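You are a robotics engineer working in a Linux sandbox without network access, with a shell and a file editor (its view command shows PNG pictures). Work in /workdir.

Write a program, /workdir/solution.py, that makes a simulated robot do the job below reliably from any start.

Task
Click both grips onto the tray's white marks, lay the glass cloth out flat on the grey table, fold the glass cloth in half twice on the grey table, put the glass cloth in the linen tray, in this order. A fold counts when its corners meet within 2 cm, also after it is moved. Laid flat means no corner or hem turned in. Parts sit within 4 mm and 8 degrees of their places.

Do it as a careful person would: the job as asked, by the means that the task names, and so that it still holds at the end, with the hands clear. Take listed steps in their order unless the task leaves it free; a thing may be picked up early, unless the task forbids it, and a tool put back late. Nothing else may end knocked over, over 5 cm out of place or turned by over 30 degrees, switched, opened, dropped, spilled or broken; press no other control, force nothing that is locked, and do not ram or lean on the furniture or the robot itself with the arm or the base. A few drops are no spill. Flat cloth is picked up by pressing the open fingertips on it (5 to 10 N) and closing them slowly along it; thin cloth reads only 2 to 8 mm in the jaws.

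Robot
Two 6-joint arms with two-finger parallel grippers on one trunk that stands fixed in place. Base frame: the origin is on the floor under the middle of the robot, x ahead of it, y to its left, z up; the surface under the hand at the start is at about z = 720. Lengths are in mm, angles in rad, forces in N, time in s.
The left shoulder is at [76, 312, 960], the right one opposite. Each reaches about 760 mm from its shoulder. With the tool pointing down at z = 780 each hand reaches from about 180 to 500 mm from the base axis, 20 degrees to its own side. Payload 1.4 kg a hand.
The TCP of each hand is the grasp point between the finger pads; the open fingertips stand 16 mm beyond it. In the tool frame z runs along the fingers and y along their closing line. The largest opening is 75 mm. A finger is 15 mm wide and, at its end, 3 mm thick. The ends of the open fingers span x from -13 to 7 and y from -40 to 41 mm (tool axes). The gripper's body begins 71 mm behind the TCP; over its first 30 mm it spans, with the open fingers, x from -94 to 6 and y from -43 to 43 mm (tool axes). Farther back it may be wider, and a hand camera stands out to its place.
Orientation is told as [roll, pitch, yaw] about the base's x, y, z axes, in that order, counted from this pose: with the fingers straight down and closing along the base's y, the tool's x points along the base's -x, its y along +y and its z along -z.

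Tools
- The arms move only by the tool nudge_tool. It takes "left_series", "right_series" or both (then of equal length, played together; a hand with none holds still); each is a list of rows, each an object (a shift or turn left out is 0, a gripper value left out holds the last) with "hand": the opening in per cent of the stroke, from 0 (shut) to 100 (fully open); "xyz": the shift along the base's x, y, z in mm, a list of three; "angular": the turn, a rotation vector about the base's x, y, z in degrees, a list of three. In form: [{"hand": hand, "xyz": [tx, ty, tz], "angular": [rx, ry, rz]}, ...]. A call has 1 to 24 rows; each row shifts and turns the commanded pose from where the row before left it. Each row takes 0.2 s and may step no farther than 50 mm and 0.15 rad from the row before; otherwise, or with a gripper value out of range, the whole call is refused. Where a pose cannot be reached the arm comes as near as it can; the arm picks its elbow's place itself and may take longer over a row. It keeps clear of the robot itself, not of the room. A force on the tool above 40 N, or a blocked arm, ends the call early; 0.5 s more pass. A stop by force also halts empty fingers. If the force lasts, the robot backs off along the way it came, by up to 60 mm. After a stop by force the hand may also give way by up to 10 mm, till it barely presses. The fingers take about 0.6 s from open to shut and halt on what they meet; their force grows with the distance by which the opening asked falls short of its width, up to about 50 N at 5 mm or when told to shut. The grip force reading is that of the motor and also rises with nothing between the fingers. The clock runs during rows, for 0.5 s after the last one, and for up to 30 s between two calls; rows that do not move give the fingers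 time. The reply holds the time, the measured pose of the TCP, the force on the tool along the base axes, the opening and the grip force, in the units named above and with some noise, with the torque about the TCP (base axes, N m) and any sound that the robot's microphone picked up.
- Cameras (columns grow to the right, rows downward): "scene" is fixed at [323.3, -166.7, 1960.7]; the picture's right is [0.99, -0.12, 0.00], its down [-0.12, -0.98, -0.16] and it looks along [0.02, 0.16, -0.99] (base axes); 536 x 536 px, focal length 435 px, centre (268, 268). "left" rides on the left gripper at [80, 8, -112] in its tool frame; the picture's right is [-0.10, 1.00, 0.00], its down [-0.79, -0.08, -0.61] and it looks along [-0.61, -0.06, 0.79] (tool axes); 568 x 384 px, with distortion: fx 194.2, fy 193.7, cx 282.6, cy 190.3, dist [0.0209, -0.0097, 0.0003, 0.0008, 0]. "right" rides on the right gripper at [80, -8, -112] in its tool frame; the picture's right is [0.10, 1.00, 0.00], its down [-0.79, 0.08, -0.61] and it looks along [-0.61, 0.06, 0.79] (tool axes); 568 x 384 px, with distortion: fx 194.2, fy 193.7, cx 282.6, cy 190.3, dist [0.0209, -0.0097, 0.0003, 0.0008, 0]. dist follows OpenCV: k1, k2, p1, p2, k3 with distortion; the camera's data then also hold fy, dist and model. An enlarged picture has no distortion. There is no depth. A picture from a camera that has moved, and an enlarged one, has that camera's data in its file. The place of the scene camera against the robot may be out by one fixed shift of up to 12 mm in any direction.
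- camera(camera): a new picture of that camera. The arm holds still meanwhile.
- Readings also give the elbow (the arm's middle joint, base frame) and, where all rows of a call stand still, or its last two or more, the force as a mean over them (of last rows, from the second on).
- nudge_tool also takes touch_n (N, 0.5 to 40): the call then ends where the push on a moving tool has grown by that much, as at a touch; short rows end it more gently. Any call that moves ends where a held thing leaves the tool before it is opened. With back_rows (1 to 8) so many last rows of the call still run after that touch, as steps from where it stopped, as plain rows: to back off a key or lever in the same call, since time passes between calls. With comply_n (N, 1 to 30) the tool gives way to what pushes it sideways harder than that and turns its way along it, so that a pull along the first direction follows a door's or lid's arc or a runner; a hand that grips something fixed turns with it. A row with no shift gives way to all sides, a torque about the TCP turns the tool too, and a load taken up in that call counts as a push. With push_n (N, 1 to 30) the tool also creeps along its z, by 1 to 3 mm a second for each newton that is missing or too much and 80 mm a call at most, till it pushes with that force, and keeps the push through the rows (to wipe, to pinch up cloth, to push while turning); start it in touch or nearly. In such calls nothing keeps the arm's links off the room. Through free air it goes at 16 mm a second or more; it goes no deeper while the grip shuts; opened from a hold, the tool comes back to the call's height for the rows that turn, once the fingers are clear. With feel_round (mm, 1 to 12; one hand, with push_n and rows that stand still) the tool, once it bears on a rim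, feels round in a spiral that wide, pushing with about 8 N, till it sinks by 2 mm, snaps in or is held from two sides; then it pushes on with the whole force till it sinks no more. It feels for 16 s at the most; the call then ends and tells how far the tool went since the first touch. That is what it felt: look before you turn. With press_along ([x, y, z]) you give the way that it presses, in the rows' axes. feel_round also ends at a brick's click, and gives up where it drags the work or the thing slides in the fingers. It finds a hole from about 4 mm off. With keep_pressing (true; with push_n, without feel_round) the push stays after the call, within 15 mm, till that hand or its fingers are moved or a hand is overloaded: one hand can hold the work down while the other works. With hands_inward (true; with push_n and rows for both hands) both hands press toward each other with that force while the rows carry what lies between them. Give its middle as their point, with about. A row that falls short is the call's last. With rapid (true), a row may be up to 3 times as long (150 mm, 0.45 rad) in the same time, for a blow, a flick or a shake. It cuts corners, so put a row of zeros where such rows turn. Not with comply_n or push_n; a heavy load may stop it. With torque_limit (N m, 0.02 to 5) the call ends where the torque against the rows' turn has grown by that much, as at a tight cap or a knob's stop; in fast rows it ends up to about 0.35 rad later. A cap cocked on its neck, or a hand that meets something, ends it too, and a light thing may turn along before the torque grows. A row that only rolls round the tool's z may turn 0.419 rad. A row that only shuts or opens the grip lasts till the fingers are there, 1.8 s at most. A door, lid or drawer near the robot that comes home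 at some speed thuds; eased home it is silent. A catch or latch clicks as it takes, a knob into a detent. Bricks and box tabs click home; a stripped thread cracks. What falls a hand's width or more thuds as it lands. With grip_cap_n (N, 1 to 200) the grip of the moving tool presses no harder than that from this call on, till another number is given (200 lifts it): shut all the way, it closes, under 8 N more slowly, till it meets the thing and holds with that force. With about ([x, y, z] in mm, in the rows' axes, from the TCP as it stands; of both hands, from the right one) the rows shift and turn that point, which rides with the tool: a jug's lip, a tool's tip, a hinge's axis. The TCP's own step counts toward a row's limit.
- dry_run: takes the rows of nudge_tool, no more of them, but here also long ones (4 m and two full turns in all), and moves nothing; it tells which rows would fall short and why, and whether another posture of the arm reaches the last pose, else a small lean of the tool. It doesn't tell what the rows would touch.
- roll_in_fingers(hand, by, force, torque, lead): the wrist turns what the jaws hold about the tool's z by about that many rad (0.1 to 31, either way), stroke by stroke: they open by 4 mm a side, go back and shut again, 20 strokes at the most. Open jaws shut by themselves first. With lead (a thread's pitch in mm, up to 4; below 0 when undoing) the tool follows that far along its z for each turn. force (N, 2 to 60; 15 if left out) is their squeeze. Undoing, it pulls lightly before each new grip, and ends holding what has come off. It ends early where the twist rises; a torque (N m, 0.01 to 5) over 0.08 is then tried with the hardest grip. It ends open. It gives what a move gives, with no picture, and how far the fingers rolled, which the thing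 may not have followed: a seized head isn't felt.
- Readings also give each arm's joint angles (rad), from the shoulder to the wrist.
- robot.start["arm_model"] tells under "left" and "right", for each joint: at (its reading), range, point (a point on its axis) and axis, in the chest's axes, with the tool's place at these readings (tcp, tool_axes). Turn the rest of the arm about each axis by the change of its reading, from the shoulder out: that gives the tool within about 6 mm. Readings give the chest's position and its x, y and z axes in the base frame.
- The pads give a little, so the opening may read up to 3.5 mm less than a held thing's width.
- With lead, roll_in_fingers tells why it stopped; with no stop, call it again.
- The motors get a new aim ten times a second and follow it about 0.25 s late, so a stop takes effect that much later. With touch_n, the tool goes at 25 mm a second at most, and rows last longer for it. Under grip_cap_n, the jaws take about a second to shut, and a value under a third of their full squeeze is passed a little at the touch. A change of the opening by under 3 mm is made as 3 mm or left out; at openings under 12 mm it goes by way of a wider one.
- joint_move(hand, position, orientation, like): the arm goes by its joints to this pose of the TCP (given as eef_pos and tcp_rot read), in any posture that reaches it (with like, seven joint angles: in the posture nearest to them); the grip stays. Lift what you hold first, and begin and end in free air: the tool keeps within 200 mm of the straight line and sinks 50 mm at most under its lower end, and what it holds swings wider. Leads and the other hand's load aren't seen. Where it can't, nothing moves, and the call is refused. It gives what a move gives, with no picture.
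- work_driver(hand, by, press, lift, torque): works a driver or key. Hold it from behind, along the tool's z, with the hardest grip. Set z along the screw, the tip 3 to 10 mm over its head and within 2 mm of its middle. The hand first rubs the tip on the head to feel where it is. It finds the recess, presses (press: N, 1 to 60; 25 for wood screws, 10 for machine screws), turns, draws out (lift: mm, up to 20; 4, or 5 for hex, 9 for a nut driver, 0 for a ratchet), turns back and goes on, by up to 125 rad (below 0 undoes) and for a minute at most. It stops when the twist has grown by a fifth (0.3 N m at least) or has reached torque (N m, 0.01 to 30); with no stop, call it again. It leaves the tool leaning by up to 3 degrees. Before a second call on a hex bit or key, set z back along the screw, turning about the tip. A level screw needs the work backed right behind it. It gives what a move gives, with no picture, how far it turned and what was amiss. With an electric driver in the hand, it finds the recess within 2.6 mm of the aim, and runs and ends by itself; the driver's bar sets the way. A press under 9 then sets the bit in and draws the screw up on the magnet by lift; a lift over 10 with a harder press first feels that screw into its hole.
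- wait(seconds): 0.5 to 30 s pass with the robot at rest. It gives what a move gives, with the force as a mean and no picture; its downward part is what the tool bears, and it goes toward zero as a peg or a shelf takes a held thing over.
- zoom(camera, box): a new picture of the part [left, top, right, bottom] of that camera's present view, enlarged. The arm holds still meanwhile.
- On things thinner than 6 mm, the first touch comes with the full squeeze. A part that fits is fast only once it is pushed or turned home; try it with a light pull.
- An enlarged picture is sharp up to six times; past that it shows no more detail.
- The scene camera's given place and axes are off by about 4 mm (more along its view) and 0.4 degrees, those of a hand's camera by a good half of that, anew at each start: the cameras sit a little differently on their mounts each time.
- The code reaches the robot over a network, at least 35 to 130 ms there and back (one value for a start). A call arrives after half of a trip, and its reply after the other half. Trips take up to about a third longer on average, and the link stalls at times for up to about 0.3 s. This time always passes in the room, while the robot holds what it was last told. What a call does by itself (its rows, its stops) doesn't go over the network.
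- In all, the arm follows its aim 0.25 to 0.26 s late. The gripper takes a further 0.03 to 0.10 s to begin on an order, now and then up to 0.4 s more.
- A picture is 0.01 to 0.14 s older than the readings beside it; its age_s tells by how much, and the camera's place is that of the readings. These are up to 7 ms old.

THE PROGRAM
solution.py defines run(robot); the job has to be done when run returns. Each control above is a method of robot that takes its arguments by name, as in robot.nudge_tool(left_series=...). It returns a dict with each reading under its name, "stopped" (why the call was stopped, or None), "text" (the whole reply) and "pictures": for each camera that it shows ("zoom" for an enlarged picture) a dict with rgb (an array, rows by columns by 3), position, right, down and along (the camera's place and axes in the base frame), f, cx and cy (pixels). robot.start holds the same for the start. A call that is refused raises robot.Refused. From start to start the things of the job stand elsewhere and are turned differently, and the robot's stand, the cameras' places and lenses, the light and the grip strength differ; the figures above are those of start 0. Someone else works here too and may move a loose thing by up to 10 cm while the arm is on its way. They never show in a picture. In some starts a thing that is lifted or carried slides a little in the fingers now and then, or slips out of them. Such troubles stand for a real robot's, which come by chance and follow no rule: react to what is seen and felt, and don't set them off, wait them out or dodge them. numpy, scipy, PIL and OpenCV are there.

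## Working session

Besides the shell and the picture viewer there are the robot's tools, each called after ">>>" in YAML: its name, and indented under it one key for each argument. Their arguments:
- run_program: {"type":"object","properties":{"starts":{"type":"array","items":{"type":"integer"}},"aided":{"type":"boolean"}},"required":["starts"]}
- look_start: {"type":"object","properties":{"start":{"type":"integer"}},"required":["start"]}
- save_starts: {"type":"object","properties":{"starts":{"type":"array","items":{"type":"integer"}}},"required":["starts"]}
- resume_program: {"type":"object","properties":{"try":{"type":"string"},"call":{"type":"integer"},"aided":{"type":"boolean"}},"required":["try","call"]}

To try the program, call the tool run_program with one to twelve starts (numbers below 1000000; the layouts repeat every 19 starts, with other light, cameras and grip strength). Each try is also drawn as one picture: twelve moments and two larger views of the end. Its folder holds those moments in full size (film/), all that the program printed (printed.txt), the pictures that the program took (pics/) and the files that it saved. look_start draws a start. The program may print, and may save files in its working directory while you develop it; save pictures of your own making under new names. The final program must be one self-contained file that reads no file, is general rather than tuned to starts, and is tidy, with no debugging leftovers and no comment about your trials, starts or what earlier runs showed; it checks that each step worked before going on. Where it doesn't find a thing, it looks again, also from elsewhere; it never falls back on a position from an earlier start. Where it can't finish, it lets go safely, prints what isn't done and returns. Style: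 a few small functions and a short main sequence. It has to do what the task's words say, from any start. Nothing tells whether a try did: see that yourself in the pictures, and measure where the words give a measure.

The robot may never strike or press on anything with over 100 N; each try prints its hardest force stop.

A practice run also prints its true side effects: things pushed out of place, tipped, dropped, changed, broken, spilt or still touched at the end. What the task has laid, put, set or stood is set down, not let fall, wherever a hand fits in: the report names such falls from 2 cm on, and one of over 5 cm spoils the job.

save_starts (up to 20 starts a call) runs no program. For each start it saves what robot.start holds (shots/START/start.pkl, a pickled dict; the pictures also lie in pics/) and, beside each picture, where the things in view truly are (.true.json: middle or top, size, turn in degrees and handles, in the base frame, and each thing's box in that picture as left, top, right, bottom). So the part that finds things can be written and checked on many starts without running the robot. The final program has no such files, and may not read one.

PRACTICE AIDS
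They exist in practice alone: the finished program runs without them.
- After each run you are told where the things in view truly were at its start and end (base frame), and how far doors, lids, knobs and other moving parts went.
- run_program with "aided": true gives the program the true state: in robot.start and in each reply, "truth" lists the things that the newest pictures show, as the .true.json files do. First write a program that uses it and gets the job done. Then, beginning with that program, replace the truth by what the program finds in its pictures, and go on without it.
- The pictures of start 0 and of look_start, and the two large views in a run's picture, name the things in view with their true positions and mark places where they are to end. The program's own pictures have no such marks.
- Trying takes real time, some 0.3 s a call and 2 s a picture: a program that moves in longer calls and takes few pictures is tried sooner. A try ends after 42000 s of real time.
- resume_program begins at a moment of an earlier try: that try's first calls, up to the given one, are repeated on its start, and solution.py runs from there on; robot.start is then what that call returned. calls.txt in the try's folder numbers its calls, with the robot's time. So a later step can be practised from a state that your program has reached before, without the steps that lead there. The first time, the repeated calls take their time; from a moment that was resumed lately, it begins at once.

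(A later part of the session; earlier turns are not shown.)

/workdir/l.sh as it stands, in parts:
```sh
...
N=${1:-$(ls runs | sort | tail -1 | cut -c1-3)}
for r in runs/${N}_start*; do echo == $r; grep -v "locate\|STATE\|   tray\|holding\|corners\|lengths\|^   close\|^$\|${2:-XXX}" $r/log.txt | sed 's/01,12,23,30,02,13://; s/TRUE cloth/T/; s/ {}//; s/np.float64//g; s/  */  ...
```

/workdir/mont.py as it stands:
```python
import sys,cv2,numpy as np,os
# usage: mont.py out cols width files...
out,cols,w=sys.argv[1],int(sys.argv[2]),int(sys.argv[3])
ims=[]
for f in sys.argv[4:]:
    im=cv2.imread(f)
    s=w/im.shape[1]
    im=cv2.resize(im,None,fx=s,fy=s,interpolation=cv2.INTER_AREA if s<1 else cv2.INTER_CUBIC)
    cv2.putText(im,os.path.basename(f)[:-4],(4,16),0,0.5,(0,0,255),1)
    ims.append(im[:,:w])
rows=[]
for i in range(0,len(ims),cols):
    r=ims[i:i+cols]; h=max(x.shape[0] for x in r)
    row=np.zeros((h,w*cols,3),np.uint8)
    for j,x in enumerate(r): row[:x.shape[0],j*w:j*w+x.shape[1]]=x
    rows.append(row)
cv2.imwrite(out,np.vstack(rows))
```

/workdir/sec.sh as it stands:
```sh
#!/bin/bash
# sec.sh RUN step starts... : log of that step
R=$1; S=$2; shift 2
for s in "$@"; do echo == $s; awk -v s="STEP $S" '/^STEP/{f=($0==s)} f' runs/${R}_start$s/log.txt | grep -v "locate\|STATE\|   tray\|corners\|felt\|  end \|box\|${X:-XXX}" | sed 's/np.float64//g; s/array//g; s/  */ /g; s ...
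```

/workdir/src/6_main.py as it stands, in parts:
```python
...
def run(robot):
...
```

>>> run_program:
  starts: [45,59,60,61,62,63,64,65,66,67,68,69]
  aided: true

```text
start 45: the program ran to its end; ended at 507 s after 494 calls; force stops 0; side effects: none; picture: runs/157_start45/film.png
truly, at the start (base frame, mm): linen tray middle [392.0, 319.0, 740.0], turned -91.0 degrees; tray grip middle [343.0, 340.0, 736.0], turned -91.0 degrees; tray grip middle [442.0, 298.0, 736.0], turned -91.0 degrees; glass cloth middle [439.0, -218.0, 738.0], its own corners [[384.0, -104.0, 721.0], [526.0, -128.0, 721.0], [432.0, -250.0, 743.0], [275.0, -310.0, 722.0]], 30% lying open; grey table top [547.0, -11.0, 720.0], turned -90.0 degrees; linen tray top [392.0, 319.0, 725.0], turned -1.0 degrees
truly, at the end (base frame, mm): linen tray middle [400.0, 325.0, 740.0], turned -90.0 degrees; tray grip middle [237.0, 324.0, 759.0], turned -90.0 degrees; tray grip middle [563.0, 326.0, 759.0], turned -90.0 degrees; glass cloth middle [415.0, 332.0, 729.0], its own corners [[528.0, 408.0, 728.0], [521.0, 403.0, 726.0], [530.0, 410.0, 733.0], [536.0, 415.0, 728.0]], 27% lying open; grey table top [547.0, -11.0, 720.0], turned -90.0 degrees; linen tray top [400.0, 325.0, 725.0], turned 0.0 degrees

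start 59: the program ran to its end; ended at 575 s after 562 calls; force stops 0; side effects: none; picture: runs/157_start59/film.png
truly, at the start (base frame, mm): linen tray middle [405.0, 291.0, 740.0], turned -80.0 degrees; tray grip middle [352.0, 303.0, 736.0], turned -80.0 degrees; tray grip middle [457.0, 280.0, 736.0], turned -80.0 degrees; glass cloth middle [439.0, -218.0, 738.0], its own corners [[384.0, -104.0, 721.0], [526.0, -128.0, 721.0], [432.0, -250.0, 743.0], [275.0, -310.0, 722.0]], 30% lying open; grey table top [547.0, -11.0, 720.0], turned -90.0 degrees; linen tray top [405.0, 291.0, 725.0], turned 10.0 degrees
truly, at the end (base frame, mm): linen tray middle [412.0, 300.0, 740.0], turned -77.0 degrees; tray grip middle [253.0, 264.0, 759.0], turned -77.0 degrees; tray grip middle [571.0, 335.0, 759.0], turned -78.0 degrees; glass cloth middle [430.0, 296.0, 728.0], its own corners [[531.0, 397.0, 729.0], [532.0, 390.0, 726.0], [535.0, 387.0, 738.0], [536.0, 391.0, 734.0]], 26% lying open; grey table top [547.0, -11.0, 720.0], turned -90.0 degrees; linen tray top [412.0, 300.0, 725.0], turned 13.0 degrees

start 60: the program ran to its end; ended at 625 s after 589 calls; force stops 0; side effects: none; picture: runs/157_start60/film.png
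truly, at the start (base frame, mm): linen tray middle [454.0, 299.0, 740.0], turned -93.0 degrees; tray grip middle [405.0, 321.0, 736.0], turned -93.0 degrees; tray grip middle [503.0, 276.0, 736.0], turned -93.0 degrees; glass cloth middle [489.0, -218.0, 738.0], its own corners [[434.0, -104.0, 721.0], [576.0, -128.0, 721.0], [482.0, -250.0, 743.0], [325.0, -310.0, 722.0]], 30% lying open; grey table top [597.0, -11.0, 720.0], turned -90.0 degrees; linen tray top [454.0, 299.0, 725.0], turned -3.0 degrees
truly, at the end (base frame, mm): linen tray middle [459.0, 305.0, 740.0], turned -92.0 degrees; tray grip middle [296.0, 310.0, 759.0], turned -92.0 degrees; tray grip middle [622.0, 300.0, 759.0], turned -92.0 degrees; glass cloth middle [472.0, 304.0, 728.0], its own corners [[601.0, 372.0, 727.0], [599.0, 366.0, 726.0], [595.0, 372.0, 732.0], [601.0, 375.0, 729.0]], 26% lying open; grey table top [597.0, -11.0, 720.0], turned -90.0 degrees; linen tray top [459.0, 305.0, 725.0], turned -2.0 degrees

start 61: the program ran to its end; ended at 490 s after 516 calls; force stops 0; side effects: none; picture: runs/157_start61/film.png
truly, at the start (base frame, mm): linen tray middle [390.0, 259.0, 740.0], turned -89.0 degrees; tray grip middle [339.0, 278.0, 736.0], turned -89.0 degrees; tray grip middle [440.0, 240.0, 736.0], turned -89.0 degrees; glass cloth middle [439.0, -268.0, 738.0], its own corners [[384.0, -154.0, 721.0], [526.0, -178.0, 721.0], [432.0, -300.0, 743.0], [275.0, -360.0, 722.0]], 30% lying open; grey table top [547.0, -61.0, 720.0], turned -90.0 degrees; linen tray top [390.0, 259.0, 725.0], turned 1.0 degrees
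truly, at the end (base frame, mm): linen tray middle [399.0, 267.0, 740.0], turned -87.0 degrees; tray grip middle [236.0, 257.0, 759.0], turned -87.0 degrees; tray grip middle [562.0, 277.0, 759.0], turned -87.0 degrees; glass cloth middle [409.0, 273.0, 728.0], its own corners [[518.0, 362.0, 726.0], [516.0, 347.0, 726.0], [521.0, 367.0, 729.0], [521.0, 373.0, 726.0]], 27% lying open; grey table top [547.0, -61.0, 720.0], turned -90.0 degrees; linen tray top [399.0, 267.0, 725.0], turned 3.0 degrees

start 62: the program ran to its end; ended at 515 s after 483 calls; force stops 0; side effects: none; picture: runs/157_start62/film.png
truly, at the start (base frame, mm): linen tray middle [447.0, 250.0, 740.0], turned -99.0 degrees; tray grip middle [401.0, 278.0, 736.0], turned -99.0 degrees; tray grip middle [493.0, 222.0, 736.0], turned -99.0 degrees; glass cloth middle [489.0, -268.0, 738.0], its own corners [[434.0, -154.0, 721.0], [576.0, -178.0, 721.0], [482.0, -300.0, 743.0], [325.0, -360.0, 722.0]], 30% lying open; grey table top [597.0, -61.0, 720.0], turned -90.0 degrees; linen tray top [447.0, 250.0, 725.0], turned -9.0 degrees
truly, at the end (base frame, mm): linen tray middle [455.0, 257.0, 740.0], turned -97.0 degrees; tray grip middle [293.0, 278.0, 759.0], turned -97.0 degrees; tray grip middle [617.0, 236.0, 759.0], turned -97.0 degrees; glass cloth middle [454.0, 270.0, 731.0], its own corners [[591.0, 317.0, 730.0], [574.0, 308.0, 726.0], [583.0, 327.0, 733.0], [587.0, 327.0, 730.0]], 25% lying open; grey table top [597.0, -61.0, 720.0], turned -90.0 degrees; linen tray top [455.0, 257.0, 725.0], turned -7.0 degrees

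start 63: the program ran to its end; ended at 541 s after 525 calls; force stops 0; side effects: none; picture: runs/157_start63/film.png
truly, at the start (base frame, mm): linen tray middle [392.0, 369.0, 740.0], turned -91.0 degrees; tray grip middle [343.0, 390.0, 736.0], turned -91.0 degrees; tray grip middle [442.0, 348.0, 736.0], turned -91.0 degrees; glass cloth middle [439.0, -168.0, 738.0], its own corners [[384.0, -54.0, 721.0], [526.0, -78.0, 721.0], [432.0, -200.0, 743.0], [275.0, -260.0, 722.0]], 30% lying open; grey table top [547.0, 39.0, 720.0], turned -90.0 degrees; linen tray top [392.0, 369.0, 725.0], turned -1.0 degrees
truly, at the end (base frame, mm): linen tray middle [399.0, 375.0, 740.0], turned -89.0 degrees; tray grip middle [236.0, 373.0, 759.0], turned -89.0 degrees; tray grip middle [562.0, 377.0, 759.0], turned -89.0 degrees; glass cloth middle [418.0, 386.0, 729.0], its own corners [[536.0, 458.0, 727.0], [534.0, 444.0, 726.0], [542.0, 467.0, 730.0], [544.0, 472.0, 726.0]], 27% lying open; grey table top [547.0, 39.0, 720.0], turned -90.0 degrees; linen tray top [399.0, 375.0, 725.0], turned 1.0 degrees

start 64: the program ran to its end; ended at 273 s after 274 calls; force stops 0; side effects: none; picture: runs/157_start64/film.png
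truly, at the start (base frame, mm): linen tray middle [392.0, 319.0, 740.0], turned -91.0 degrees; tray grip middle [343.0, 340.0, 736.0], turned -91.0 degrees; tray grip middle [442.0, 298.0, 736.0], turned -91.0 degrees; glass cloth middle [439.0, -218.0, 738.0], its own corners [[384.0, -104.0, 721.0], [526.0, -128.0, 721.0], [432.0, -250.0, 743.0], [275.0, -310.0, 722.0]], 30% lying open; grey table top [547.0, -11.0, 720.0], turned -90.0 degrees; linen tray top [392.0, 319.0, 725.0], turned -1.0 degrees
truly, at the end (base frame, mm): linen tray middle [621.0, 345.0, 740.0], turned -89.0 degrees; tray grip middle [458.0, 343.0, 759.0], turned -89.0 degrees; tray grip middle [784.0, 347.0, 759.0], turned -89.0 degrees; glass cloth middle [426.0, -193.0, 736.0], its own corners [[356.0, 23.0, 721.0], [534.0, -99.0, 721.0], [432.0, -248.0, 731.0], [251.0, -358.0, 722.0]], 44% lying open; grey table top [547.0, -11.0, 720.0], turned -90.0 degrees; linen tray top [621.0, 345.0, 725.0], turned 1.0 degrees
FAILED the cloth is not folded in the tray

start 65: the program ran to its end; ended at 358 s after 322 calls; force stops 0; side effects: none; picture: runs/157_start65/film.png
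truly, at the start (base frame, mm): linen tray middle [446.0, 254.0, 740.0], turned -87.0 degrees; tray grip middle [395.0, 271.0, 736.0], turned -87.0 degrees; tray grip middle [497.0, 237.0, 736.0], turned -87.0 degrees; glass cloth middle [489.0, -268.0, 738.0], its own corners [[434.0, -154.0, 721.0], [576.0, -178.0, 721.0], [482.0, -300.0, 743.0], [325.0, -360.0, 722.0]], 30% lying open; grey table top [597.0, -61.0, 720.0], turned -90.0 degrees; linen tray top [446.0, 254.0, 725.0], turned 3.0 degrees
truly, at the end (base frame, mm): linen tray middle [634.0, 298.0, 740.0], turned -90.0 degrees; tray grip middle [471.0, 300.0, 759.0], turned -90.0 degrees; tray grip middle [797.0, 297.0, 759.0], turned -90.0 degrees; glass cloth middle [459.0, -107.0, 722.0], its own corners [[292.0, 92.0, 721.0], [612.0, 137.0, 721.0], [623.0, -355.0, 721.0], [297.0, -347.0, 723.0]], 96% lying open; grey table top [597.0, -61.0, 720.0], turned -90.0 degrees; linen tray top [634.0, 298.0, 725.0], turned 0.0 degrees
FAILED the cloth is not folded in the tray

start 66: the program ran to its end; ended at 514 s after 495 calls; force stops 0; side effects: none; picture: runs/157_start66/film.png
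truly, at the start (base frame, mm): linen tray middle [505.0, 218.0, 740.0], turned -92.0 degrees; tray grip middle [456.0, 240.0, 736.0], turned -92.0 degrees; tray grip middle [555.0, 196.0, 736.0], turned -92.0 degrees; glass cloth middle [539.0, -318.0, 738.0], its own corners [[484.0, -204.0, 721.0], [626.0, -228.0, 721.0], [532.0, -350.0, 743.0], [375.0, -410.0, 722.0]], 30% lying open; grey table top [647.0, -111.0, 720.0], turned -90.0 degrees; linen tray top [505.0, 218.0, 725.0], turned -2.0 degrees
truly, at the end (base frame, mm): linen tray middle [516.0, 223.0, 740.0], turned -89.0 degrees; tray grip middle [353.0, 220.0, 759.0], turned -89.0 degrees; tray grip middle [679.0, 227.0, 759.0], turned -89.0 degrees; glass cloth middle [510.0, 226.0, 729.0], its own corners [[625.0, 300.0, 742.0], [618.0, 285.0, 726.0], [632.0, 299.0, 749.0], [636.0, 302.0, 747.0]], 27% lying open; grey table top [647.0, -111.0, 720.0], turned -90.0 degrees; linen tray top [516.0, 223.0, 725.0], turned 1.0 degrees

start 67: the program ran to its end; ended at 514 s after 517 calls; force stops 0; side effects: none; picture: runs/157_start67/film.png
truly, at the start (base frame, mm): linen tray middle [401.0, 353.0, 740.0], turned -92.0 degrees; tray grip middle [352.0, 375.0, 736.0], turned -92.0 degrees; tray grip middle [450.0, 331.0, 736.0], turned -92.0 degrees; glass cloth middle [439.0, -168.0, 738.0], its own corners [[384.0, -54.0, 721.0], [526.0, -78.0, 721.0], [432.0, -200.0, 743.0], [275.0, -260.0, 722.0]], 30% lying open; grey table top [547.0, 39.0, 720.0], turned -90.0 degrees; linen tray top [401.0, 353.0, 725.0], turned -2.0 degrees
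truly, at the end (base frame, mm): linen tray middle [408.0, 360.0, 740.0], turned -91.0 degrees; tray grip middle [245.0, 362.0, 759.0], turned -91.0 degrees; tray grip middle [571.0, 357.0, 759.0], turned -91.0 degrees; glass cloth middle [409.0, 361.0, 737.0], its own corners [[553.0, 425.0, 726.0], [339.0, 369.0, 730.0], [542.0, 443.0, 729.0], [555.0, 437.0, 727.0]], 24% lying open; grey table top [547.0, 39.0, 720.0], turned -90.0 degrees; linen tray top [408.0, 360.0, 725.0], turned -1.0 degrees

start 68: the program ran to its end; ended at 372 s after 384 calls; force stops 0; side effects: none; picture: runs/157_start68/film.png
truly, at the start (base frame, mm): linen tray middle [392.0, 298.0, 740.0], turned -86.0 degrees; tray grip middle [341.0, 314.0, 736.0], turned -86.0 degrees; tray grip middle [443.0, 281.0, 736.0], turned -86.0 degrees; glass cloth middle [439.0, -218.0, 738.0], its own corners [[384.0, -104.0, 721.0], [526.0, -128.0, 721.0], [432.0, -250.0, 743.0], [275.0, -310.0, 722.0]], 30% lying open; grey table top [547.0, -11.0, 720.0], turned -90.0 degrees; linen tray top [392.0, 298.0, 725.0], turned 4.0 degrees
truly, at the end (base frame, mm): linen tray middle [618.0, 344.0, 740.0], turned -90.0 degrees; tray grip middle [455.0, 344.0, 759.0], turned -90.0 degrees; tray grip middle [781.0, 345.0, 759.0], turned -90.0 degrees; glass cloth middle [454.0, -69.0, 721.0], its own corners [[285.0, 176.0, 721.0], [616.0, 172.0, 721.0], [617.0, -318.0, 721.0], [300.0, -312.0, 723.0]], 97% lying open; grey table top [547.0, -11.0, 720.0], turned -90.0 degrees; linen tray top [618.0, 344.0, 725.0], turned 0.0 degrees
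FAILED the cloth is not folded in the tray

start 69: the program ran to its end; ended at 264 s after 270 calls; force stops 2, the hardest at 40 N; side effects: none; picture: runs/157_start69/film.png
truly, at the start (base frame, mm): linen tray middle [499.0, 259.0, 740.0], turned -95.0 degrees; tray grip middle [451.0, 283.0, 736.0], turned -95.0 degrees; tray grip middle [547.0, 234.0, 736.0], turned -95.0 degrees; glass cloth middle [539.0, -268.0, 738.0], its own corners [[484.0, -154.0, 721.0], [626.0, -178.0, 721.0], [532.0, -300.0, 743.0], [375.0, -360.0, 722.0]], 30% lying open; grey table top [647.0, -61.0, 720.0], turned -90.0 degrees; linen tray top [499.0, 259.0, 725.0], turned -5.0 degrees
truly, at the end (base frame, mm): linen tray middle [395.0, 259.0, 740.0], turned -94.0 degrees; tray grip middle [232.0, 271.0, 759.0], turned -94.0 degrees; tray grip middle [438.0, 235.0, 732.0], turned -94.0 degrees; glass cloth middle [539.0, -268.0, 738.0], its own corners [[484.0, -154.0, 721.0], [626.0, -178.0, 721.0], [532.0, -300.0, 743.0], [375.0, -360.0, 722.0]], 30% lying open; grey table top [647.0, -61.0, 720.0], turned -90.0 degrees; linen tray top [395.0, 259.0, 725.0], turned -4.0 degrees
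FAILED the grips would not go on
```

```bash
cd /workdir; ./st.py 157 | cut -c1-800; grep "Looking" runs/157_start69/log.txt | uniq -c
```

```text
157_start45 t 484.6 grips ; spread 0.41 h62 ; spread w2.3 w2.2 0.97 h14 ; fold1 w2.6 w2.2 [-8,5,2][-9,7,0] 10/11 ; fold2 w4.0 [4,-7,1][4,-8,-10] 8/13|10/13|9/17 ; uncurl [6,-8,0][4,-13,-5] 10/14|10/11|9/20 ; slide [6,-7,4][4,-17,-6] 10/18|11/13|11/20 ; stow w4.6 [-8,-7,0][-10,-6,-7] 11/14|9/9|6/19 ; home [-8,-7,0][-9,-7,-7] 11/13|9/9|6/19
157_start59 t 501.5 grips ; spread 0.4 h65 ; spread w0.0 w2.5 w2.2 0.97 h7 ; fold1 w2.2 w2.9 [-8,1,1][-5,5,2] 8/7 ; fold2 w4.1 [-9,-8,-15][-8,-4,-20] 19/22|7/8|24/19 ; uncurl [-8,-12,0][-5,-15,-8] 14/18|9/8|19/15 ; slide [-9,-12,5][-6,-18,1] 16/19|9/7|20/17 ; stow w3.8 [-4,7,-5][-2,2,-11] 9/11|8/5|14/8 ; home [-5,6,-5][-3,3,-12] 9/13|8/6|14/9
157_start60 t 600.7 grips ; spread 0.41 h61 ; spread w0.0 w2.5 w2.2 0.97 h15 ; spread w2.8 w2.2 0.98 h7 ; fold1 w2.2 w2.2 [-8,3,1][-9,4,3] 9/10 ; fold2 w4.2 [-5,-8,2][-4,-7,-11] 10/14|8/13|15/12 ; uncurl [-5,-14,2][-2,-9,-6] 15/11|8/11|12/17 ; slide [-4,-7,11][-2,-12,-2] 14/12|9/12|11/15 ; stow w3.9 [0,-4,-2][4,-6,-6] 4/9|6/8|9/10 ; home [0,-3,-2][4,-6,-6] 4/9|6/7|8/10
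157_start61 t 436.9 grips ; spread 0.41 h63 ; spread w2.2 w2.2 0.97 h6 ; fold1 w2.1 w2.1 [-15,2,0][-11,3,3] 15/12 ; fold2 w5.0 [8,-11,0][14,-8,-12] 14/20|15/16|14/26 ; uncurl [9,-11,0][15,-10,-3] 14/18|15/10|9/27 ; slide [8,-10,4][15,-12,-1] 13/19|16/10|9/28 ; stow w3.5 [-3,-12,0][-7,-20,-3] 12/21|14/7|8/27 ; home [-3,-11,0][-5,-20,-3] 11/21|15/7|7/26
157_start62 t 472.8 grips ; spread 0.41 h63 ; spread w2.6 w2.6 0.98 h9 ; fold1 w2.3 w2.3 [-10,4,2][-7,5,1] 11/9 ; fold2 w4.0 [1,3,-13][3,3,-18] 13/18|10/9|18/18 ; uncurl [3,1,-1][6,0,-8] 3/10|10/8|7/13 ; slide [3,-7,-11][6,-11,-17] 13/21|12/9|17/23 ; stow w3.0 [5,-9,1][-6,-20,-7] 10/22|19/6|13/23 ; home [4,-10,0][-9,-19,-7] 11/22|20/5|13/23
157_start63 t 502.1 grips ; spread 0.4 h63 ; spread w2.5 w2.1 0.97 h14 ; fold1 w2.2 w2.2 [-15,3,4][-7,4,6] 16/10 ; fold2 w4.4 [9,-16,0][17,-13,-9] 18/23|14/12|15/29 ; uncurl [9,-18,1][18,-20,-2] 20/27|16/7|16/33 ; slide [7,-8,16][16,-20,8] 19/27|15/12|16/30 ; stow w3.6 [-8,-13,1][-8,-23,-4] 15/25|15/7|10/30 ; home [-8,-14,1][-8,-23,-4] 16/25|14/7|11/30
157_start64 t 268.1 grips ; spread 0.4 h67 ; spread w0.0 !the corner is no longer there. 0.44 h64 ; spread !a place on the cloth is out of reach. 0.44 h64
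157_start65 t 343.3 grips ; spread 0.41 h64 ; spread w2.7 w2.1 0.97 h15 ; spread w2.7 w2.7 0.96 h20
157_start66 t 477.8 grips ; spread 0.42 h54 ; spread w2.2 w2.5 0.97 h8 ; fold1 w2.2 w2.2 [-8,-2,2][-6,2,2] 8/7 ; fold2 w5.0 [2,-21,1][2,-16,-3] 21/16|7/9|18/22 ; uncurl [0,-17,6][6,-35,-6] 18/36|22/5|19/36 ; slide [-1,-15,10][16,-41,8] 18/45|34/5|17/48 ; stow w3.2 [-11,-2,-5][-16,-14,-23] 12/31|23/4|11/33 ; home [-11,-2,-5][-14,-14,-23] 12/30|23/5|10/32
157_start67 t 473.3 grips ; spread 0.4 h64 ; spread w1.9 w2.1 0.99 h8 ; fold1 w2.1 w2.1 [-20,3,0][-9,3,0] 20/9 ; fold2 w4.6 [7,2,-4][19,8,-12] 8/24|21/14|16/28 ; uncurl [7,1,-3][19,6,-12] 8/23|20/13|14/27 ; slide [8,-15,-12][19,-19,-22] 21/35|18/13|28/34 ; stow w4.8 [-2,-12,-1][-202,-77,1] 12/216|221/14|21/226 ; home [-2,-12,-1][-203,-74,1] 12/216|221/14|21/226
157_start68 t 361.0 grips ; spread 0.41 h57 ; spread w2.2 w2.6 0.96 h19 ; spread w2.2 w2.2 0.97 h17
157_start69 t  grips !the fingers did not get hold. !the fingers did not get hold. !the fingers did not get hold. !stopped in row 1 (left hand): the force on th !the fingers did not get hold. !stopped in row 1 (left hand): the force on th !the fingers did not get hold. !the fingers did not get hold. !the fingers did not get hold. !the fingers did not get hold. !the fingers did not get hold. !the fingers did not get hold. ?
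      3 Looking again: the fingers did not get hold.
      1 Looking again: stopped in row 1 (left hand): the force on the tool passed its limit at 40 N (the readings are from after the stop); the commanded pose is now the measured one.
      1 Looking again: the fingers did not get hold.
      1 Looking again: stopped in row 1 (left hand): the force on the tool passed its limit at 40 N (the readings are from after the stop); the commanded pose is now the measured one.
      6 Looking again: the fingers did not get hold.
```

```bash
cd /workdir; python3 mont.py m.png 4 480 $(for s in 45 59 60 61 62 63 65 66 67 68; do ls runs/157_start$s/d*cloth.png | sed -n 3p; done; for s in 65 68; do ls runs/157_start$s/d*cloth.png | sed -n 4p; done); for s in 60 65 68; do grep "shows\|sides\|box" runs/157_start$s/log.txt | sed 's/np.float64//g' | cut -c1-150 | sed -n 3,16p; done
```

```text
   box [470.2 -79.1 722. ] [488.5 323.4] 1.7 folds 0 edge 471.262830298733
   shows [(0.93, [-13.7, -16.2], 6, 'left', True)]
   shows [(0.92, [-13.7, 7.1], 1, 'right', True)]
   shows [(0.92, [-6.5, -0.1], 176, 'left', False)]
   shows [(0.96, [-9.0, -4.6], -173, 'right', False)]
   sides [465.2 330.4 484.1 328.6]
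   box [472.4 -76.3 722. ] [495.  323.5] 1.5 folds 0 edge 471.262830298733
   shows [(0.95, [-13.5, -0.9], 1, 'left', True)]
   shows [(0.95, [-13.6, 4.1], 1, 'right', True)]
   shows [(0.92, [-5.5, -0.2], 176, 'left', False)]
   shows [(0.93, [-9.3, -7.7], -178, 'right', False)]
   sides [490.  331.5 487.6 327.6]
   box [436.5 -83.5 722. ] [495. 157.] 0.0 folds 1 edge 471.262830298733
   box [423.5  51.5 722. ] [251. 157.] 0.0 folds 2 edge 471.262830298733
   box [ 458.  -104.7  722. ] [490.2 324. ] 1.0 folds 0 edge 433.295417688106
   shows [(0.9, [-14.8, -15.6], 11, 'left', True)]
   shows [(0.94, [-12.9, 21.3], 1, 'right', True)]
   shows [(0.95, [-8.6, -0.9], 176, 'left', False)]
   shows [(0.95, [-7.2, -3.3], -173, 'right', False)]
   sides [453.3 328.6 487.8 332. ]
   box [460.1 -99.5 722. ] [491.1 325.1] 0.4 folds 0 edge 433.295417688106
   shows [(0.84, [-11.9, -17.7], 5, 'left', True)]
   shows [(0.88, [-11.3, 7.5], 5, 'right', True)]
   shows [(0.93, [-8.6, -0.8], 175, 'left', False)]
   shows []
   shows []
   box [465.7 -63.5 722. ] [496.5 319.3] 0.3 folds 0 edge 473.09418815265064
   shows [(0.95, [-14.5, 0.4], 0, 'left', True)]
   shows [(0.93, [-7.6, 35.2], -4, 'right', True)]
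   shows [(0.89, [-6.6, -1.0], 175, 'left', False)]
   shows [(0.91, [-2.4, -15.5], -179, 'right', False)]
   sides [461.8 322.2 481.9 331.7]
   box [470.3 -66.  722. ] [493.6 322.2] 0.3 folds 0 edge 473.09418815265064
   shows [(0.94, [-13.5, -0.6], 0, 'left', True)]
   shows [(0.69, [1.7, 7.2], 15, 'right', True)]
   shows [(0.69, [2.2, 5.3], 15, 'right', True)]
   shows [(0.9, [-6.6, -1.0], 175, 'left', False)]
   shows [(0.96, [-7.9, -7.3], -174, 'right', False)]
```

View /workdir/m.png

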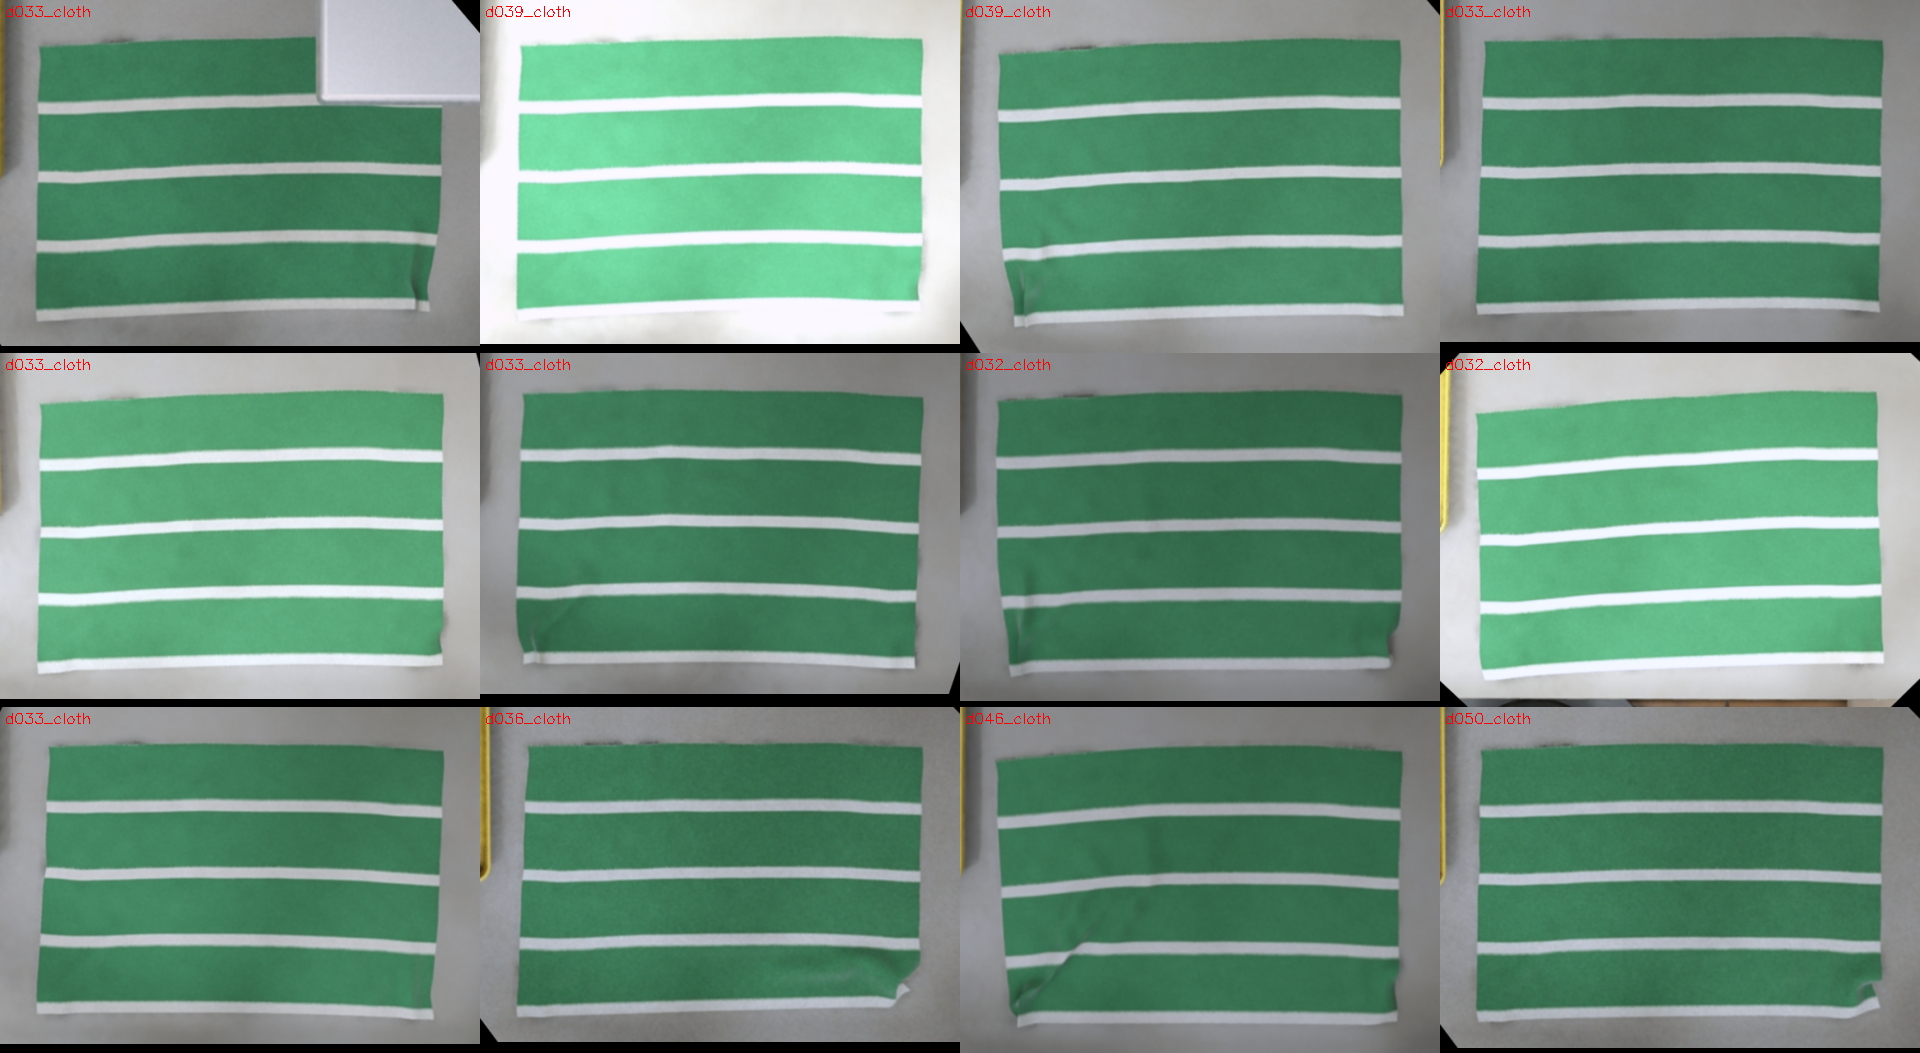

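```bash
cd /workdir; python3 - <<'E'
import glob,subprocess
fs=[]
for s in (45,60,63,65,68,61):
    p=sorted(glob.glob(f'runs/157_start{s}/d[0-9]*.png')); c=[i for i,x in enumerate(p) if x.endswith('cloth.png')]
    q=[x for x in p[c[1]:c[2]] if 'peek' in x]
    q=q[-9:]
    fs+=[q[0],q[2],q[7],q[3],q[5],q[8]]
subprocess.run(['python3','mont.py','m.png','6','330']+fs)
E
X="holding\|near" ./sec.sh 157 spread 45 60 63 65 68 | grep "==\|shut\|span\|opened\|pinched" | cut -c1-100 | head -60
```

```text
== 45
 shut [([-0.8, -0.2, 1.1])]
 peek pinched [2.3] [[282, -295, 757]] c0 [356 30 721] 0-3 [ 80 332 -7] 1-2 [100 148 -10] 0-1 [-179 
 shut [([ 1.3, -2.4, 2.4])]
 peek pinched [2.2] [[363, 3, 754]] c0 [350 5 721] 0-3 [ 61 292 -1] 1-2 [101 148 -10] 0-1 [-186 102 
 span 439.0 419.5
 peek opened [[301, 165, 736], [301, -294, 737]] c0 [278 186 720] 0-3 [-20 482 -1] 1-2 [ -9 488 1] 0
== 60
 shut [([-2.9, -3.1, 0.7])]
 peek pinched [0.0] [[318, -293, 759]] c0 [402 38 721] 0-3 [ 78 352 -1] 1-2 [ 98 147 -11] 0-1 [-183 
 peek opened [[318, -288, 739]] c0 [402 38 721] 0-3 [ 78 352 0] 1-2 [ 98 147 -11] 0-1 [-183 136 0] 3
 shut [([1.9, 0.4, 1.8])]
 peek pinched [2.5] [[325, -295, 757]] c0 [402 38 721] 0-3 [ 73 338 -5] 1-2 [ 99 147 -11] 0-1 [-183 
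 shut [([ 3.3, -3.8, 3.3])]
 peek pinched [2.2] [[402, 1, 753]] c0 [394 17 721] 0-3 [ 53 298 0] 1-2 [100 147 -11] 0-1 [-192 115 
 span 439.0 417.7
 peek opened [[301, 144, 737], [300, -306, 738]] c0 [287 141 721] 0-3 [-15 479 1] 1-2 [-19 488 1] 0-
 shut [([-0.4, 0.3, 1.9])]
 peek pinched [2.8] [[294, -294, 757]] c0 [274 152 722] 0-3 [-22 453 -3] 1-2 [-22 490 0] 0-1 [-332 -
 shut [([-0.6, -0.6, 2.5])]
 peek pinched [2.2] [[289, 119, 757]] c0 [277 130 725] 0-3 [-19 411 4] 1-2 [-12 487 1] 0-1 [-328 -37
 span 439.0 417.0
 peek opened [[302, 140, 737], [300, -307, 738]] c0 [289 171 720] 0-3 [-15 511 0] 1-2 [-17 489 0] 0-
== 63
 shut [([-0.9, 1.2, 1.3])]
 peek pinched [2.5] [[270, -245, 756]] c0 [370 74 721] 0-3 [ 92 328 -13] 1-2 [106 137 -12] 0-1 [-172
 shut [([1.9, 0.1, 2.6])]
 peek pinched [2.1] [[350, 48, 755]] c0 [364 56 722] 0-3 [ 76 293 -7] 1-2 [106 138 -12] 0-1 [-178 11
 span 439.0 419.3
 peek opened [[294, 185, 736], [296, -276, 737]] c0 [305 180 721] 0-3 [ -8 476 1] 1-2 [ 4 489 1] 0-1
== 65
 shut [([4.4, 1. , 3.4])]
 peek pinched [2.7] [[321, -344, 759]] c0 [382 -29 721] 0-3 [ 48 326 -9] 1-2 [ 89 154 -11] 0-1 [-193
 shut [([ 3.3, -2.9, 2.8])]
 peek pinched [2.1] [[373, -56, 752]] c0 [376 -50 721] 0-3 [ 32 289 -6] 1-2 [ 90 154 -10] 0-1 [-200 
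 span 439.0 421.4
 peek opened [[295, 125, 735], [292, -341, 735]] c0 [285 113 721] 0-3 [-34 458 0] 1-2 [ -7 489 1] 0-
 shut [([-1.8, 0.8, 1.2])]
 peek pinched [2.7] [[283, -310, 752]] c0 [282 122 721] 0-3 [-22 446 -6] 1-2 [ 8 493 0] 0-1 [-333 -3
 shut [([-1.9, -0.7, 1.5])]
 peek pinched [2.7] [[282, 99, 757]] c0 [285 100 724] 0-3 [-20 406 2] 1-2 [ 15 490 0] 0-1 [-330 -28 
 span 439.0 421.8
 peek opened [[296, 123, 737], [297, -342, 737]] c0 [297 86 720] 0-3 [-15 441 -2] 1-2 [-12 495 0] 0-
== 68
 shut [([-1.9, 1.4, 1.6])]
 peek pinched [2.2] [[289, -302, 756]] c0 [354 29 721] 0-3 [ 75 333 -9] 1-2 [ 98 148 -10] 0-1 [-181 
 shut [([ 0.9, -2.7, 2.9])]
 peek pinched [2.6] [[359, -10, 756]] c0 [345 9 725] 0-3 [ 54 295 3] 1-2 [ 98 148 -10] 0-1 [-190 105
 span 439.0 419.2
 peek opened [[305, 160, 735], [306, -300, 737]] c0 [282 191 720] 0-3 [-26 489 -3] 1-2 [ 5 486 1] 0-
 shut [([-0.1, 0.9, 2. ])]
 peek pinched [2.2] [[299, -257, 758]] c0 [277 177 721] 0-3 [-34 446 -4] 1-2 [ 3 490 1] 0-1 [-333 7 
 shut [([ 0.6, -1.5, 3. ])]
 peek pinched [2.2] [[300, 142, 758]] c0 [280 152 725] 0-3 [-32 401 4] 1-2 [ 13 488 1] 0-1 [-329 -25
 span 427.0 404.8
 peek opened [[307, 146, 737], [306, -292, 737]] c0 [287 182 720] 0-3 [-25 497 0] 1-2 [ -2 491 0] 0-
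```

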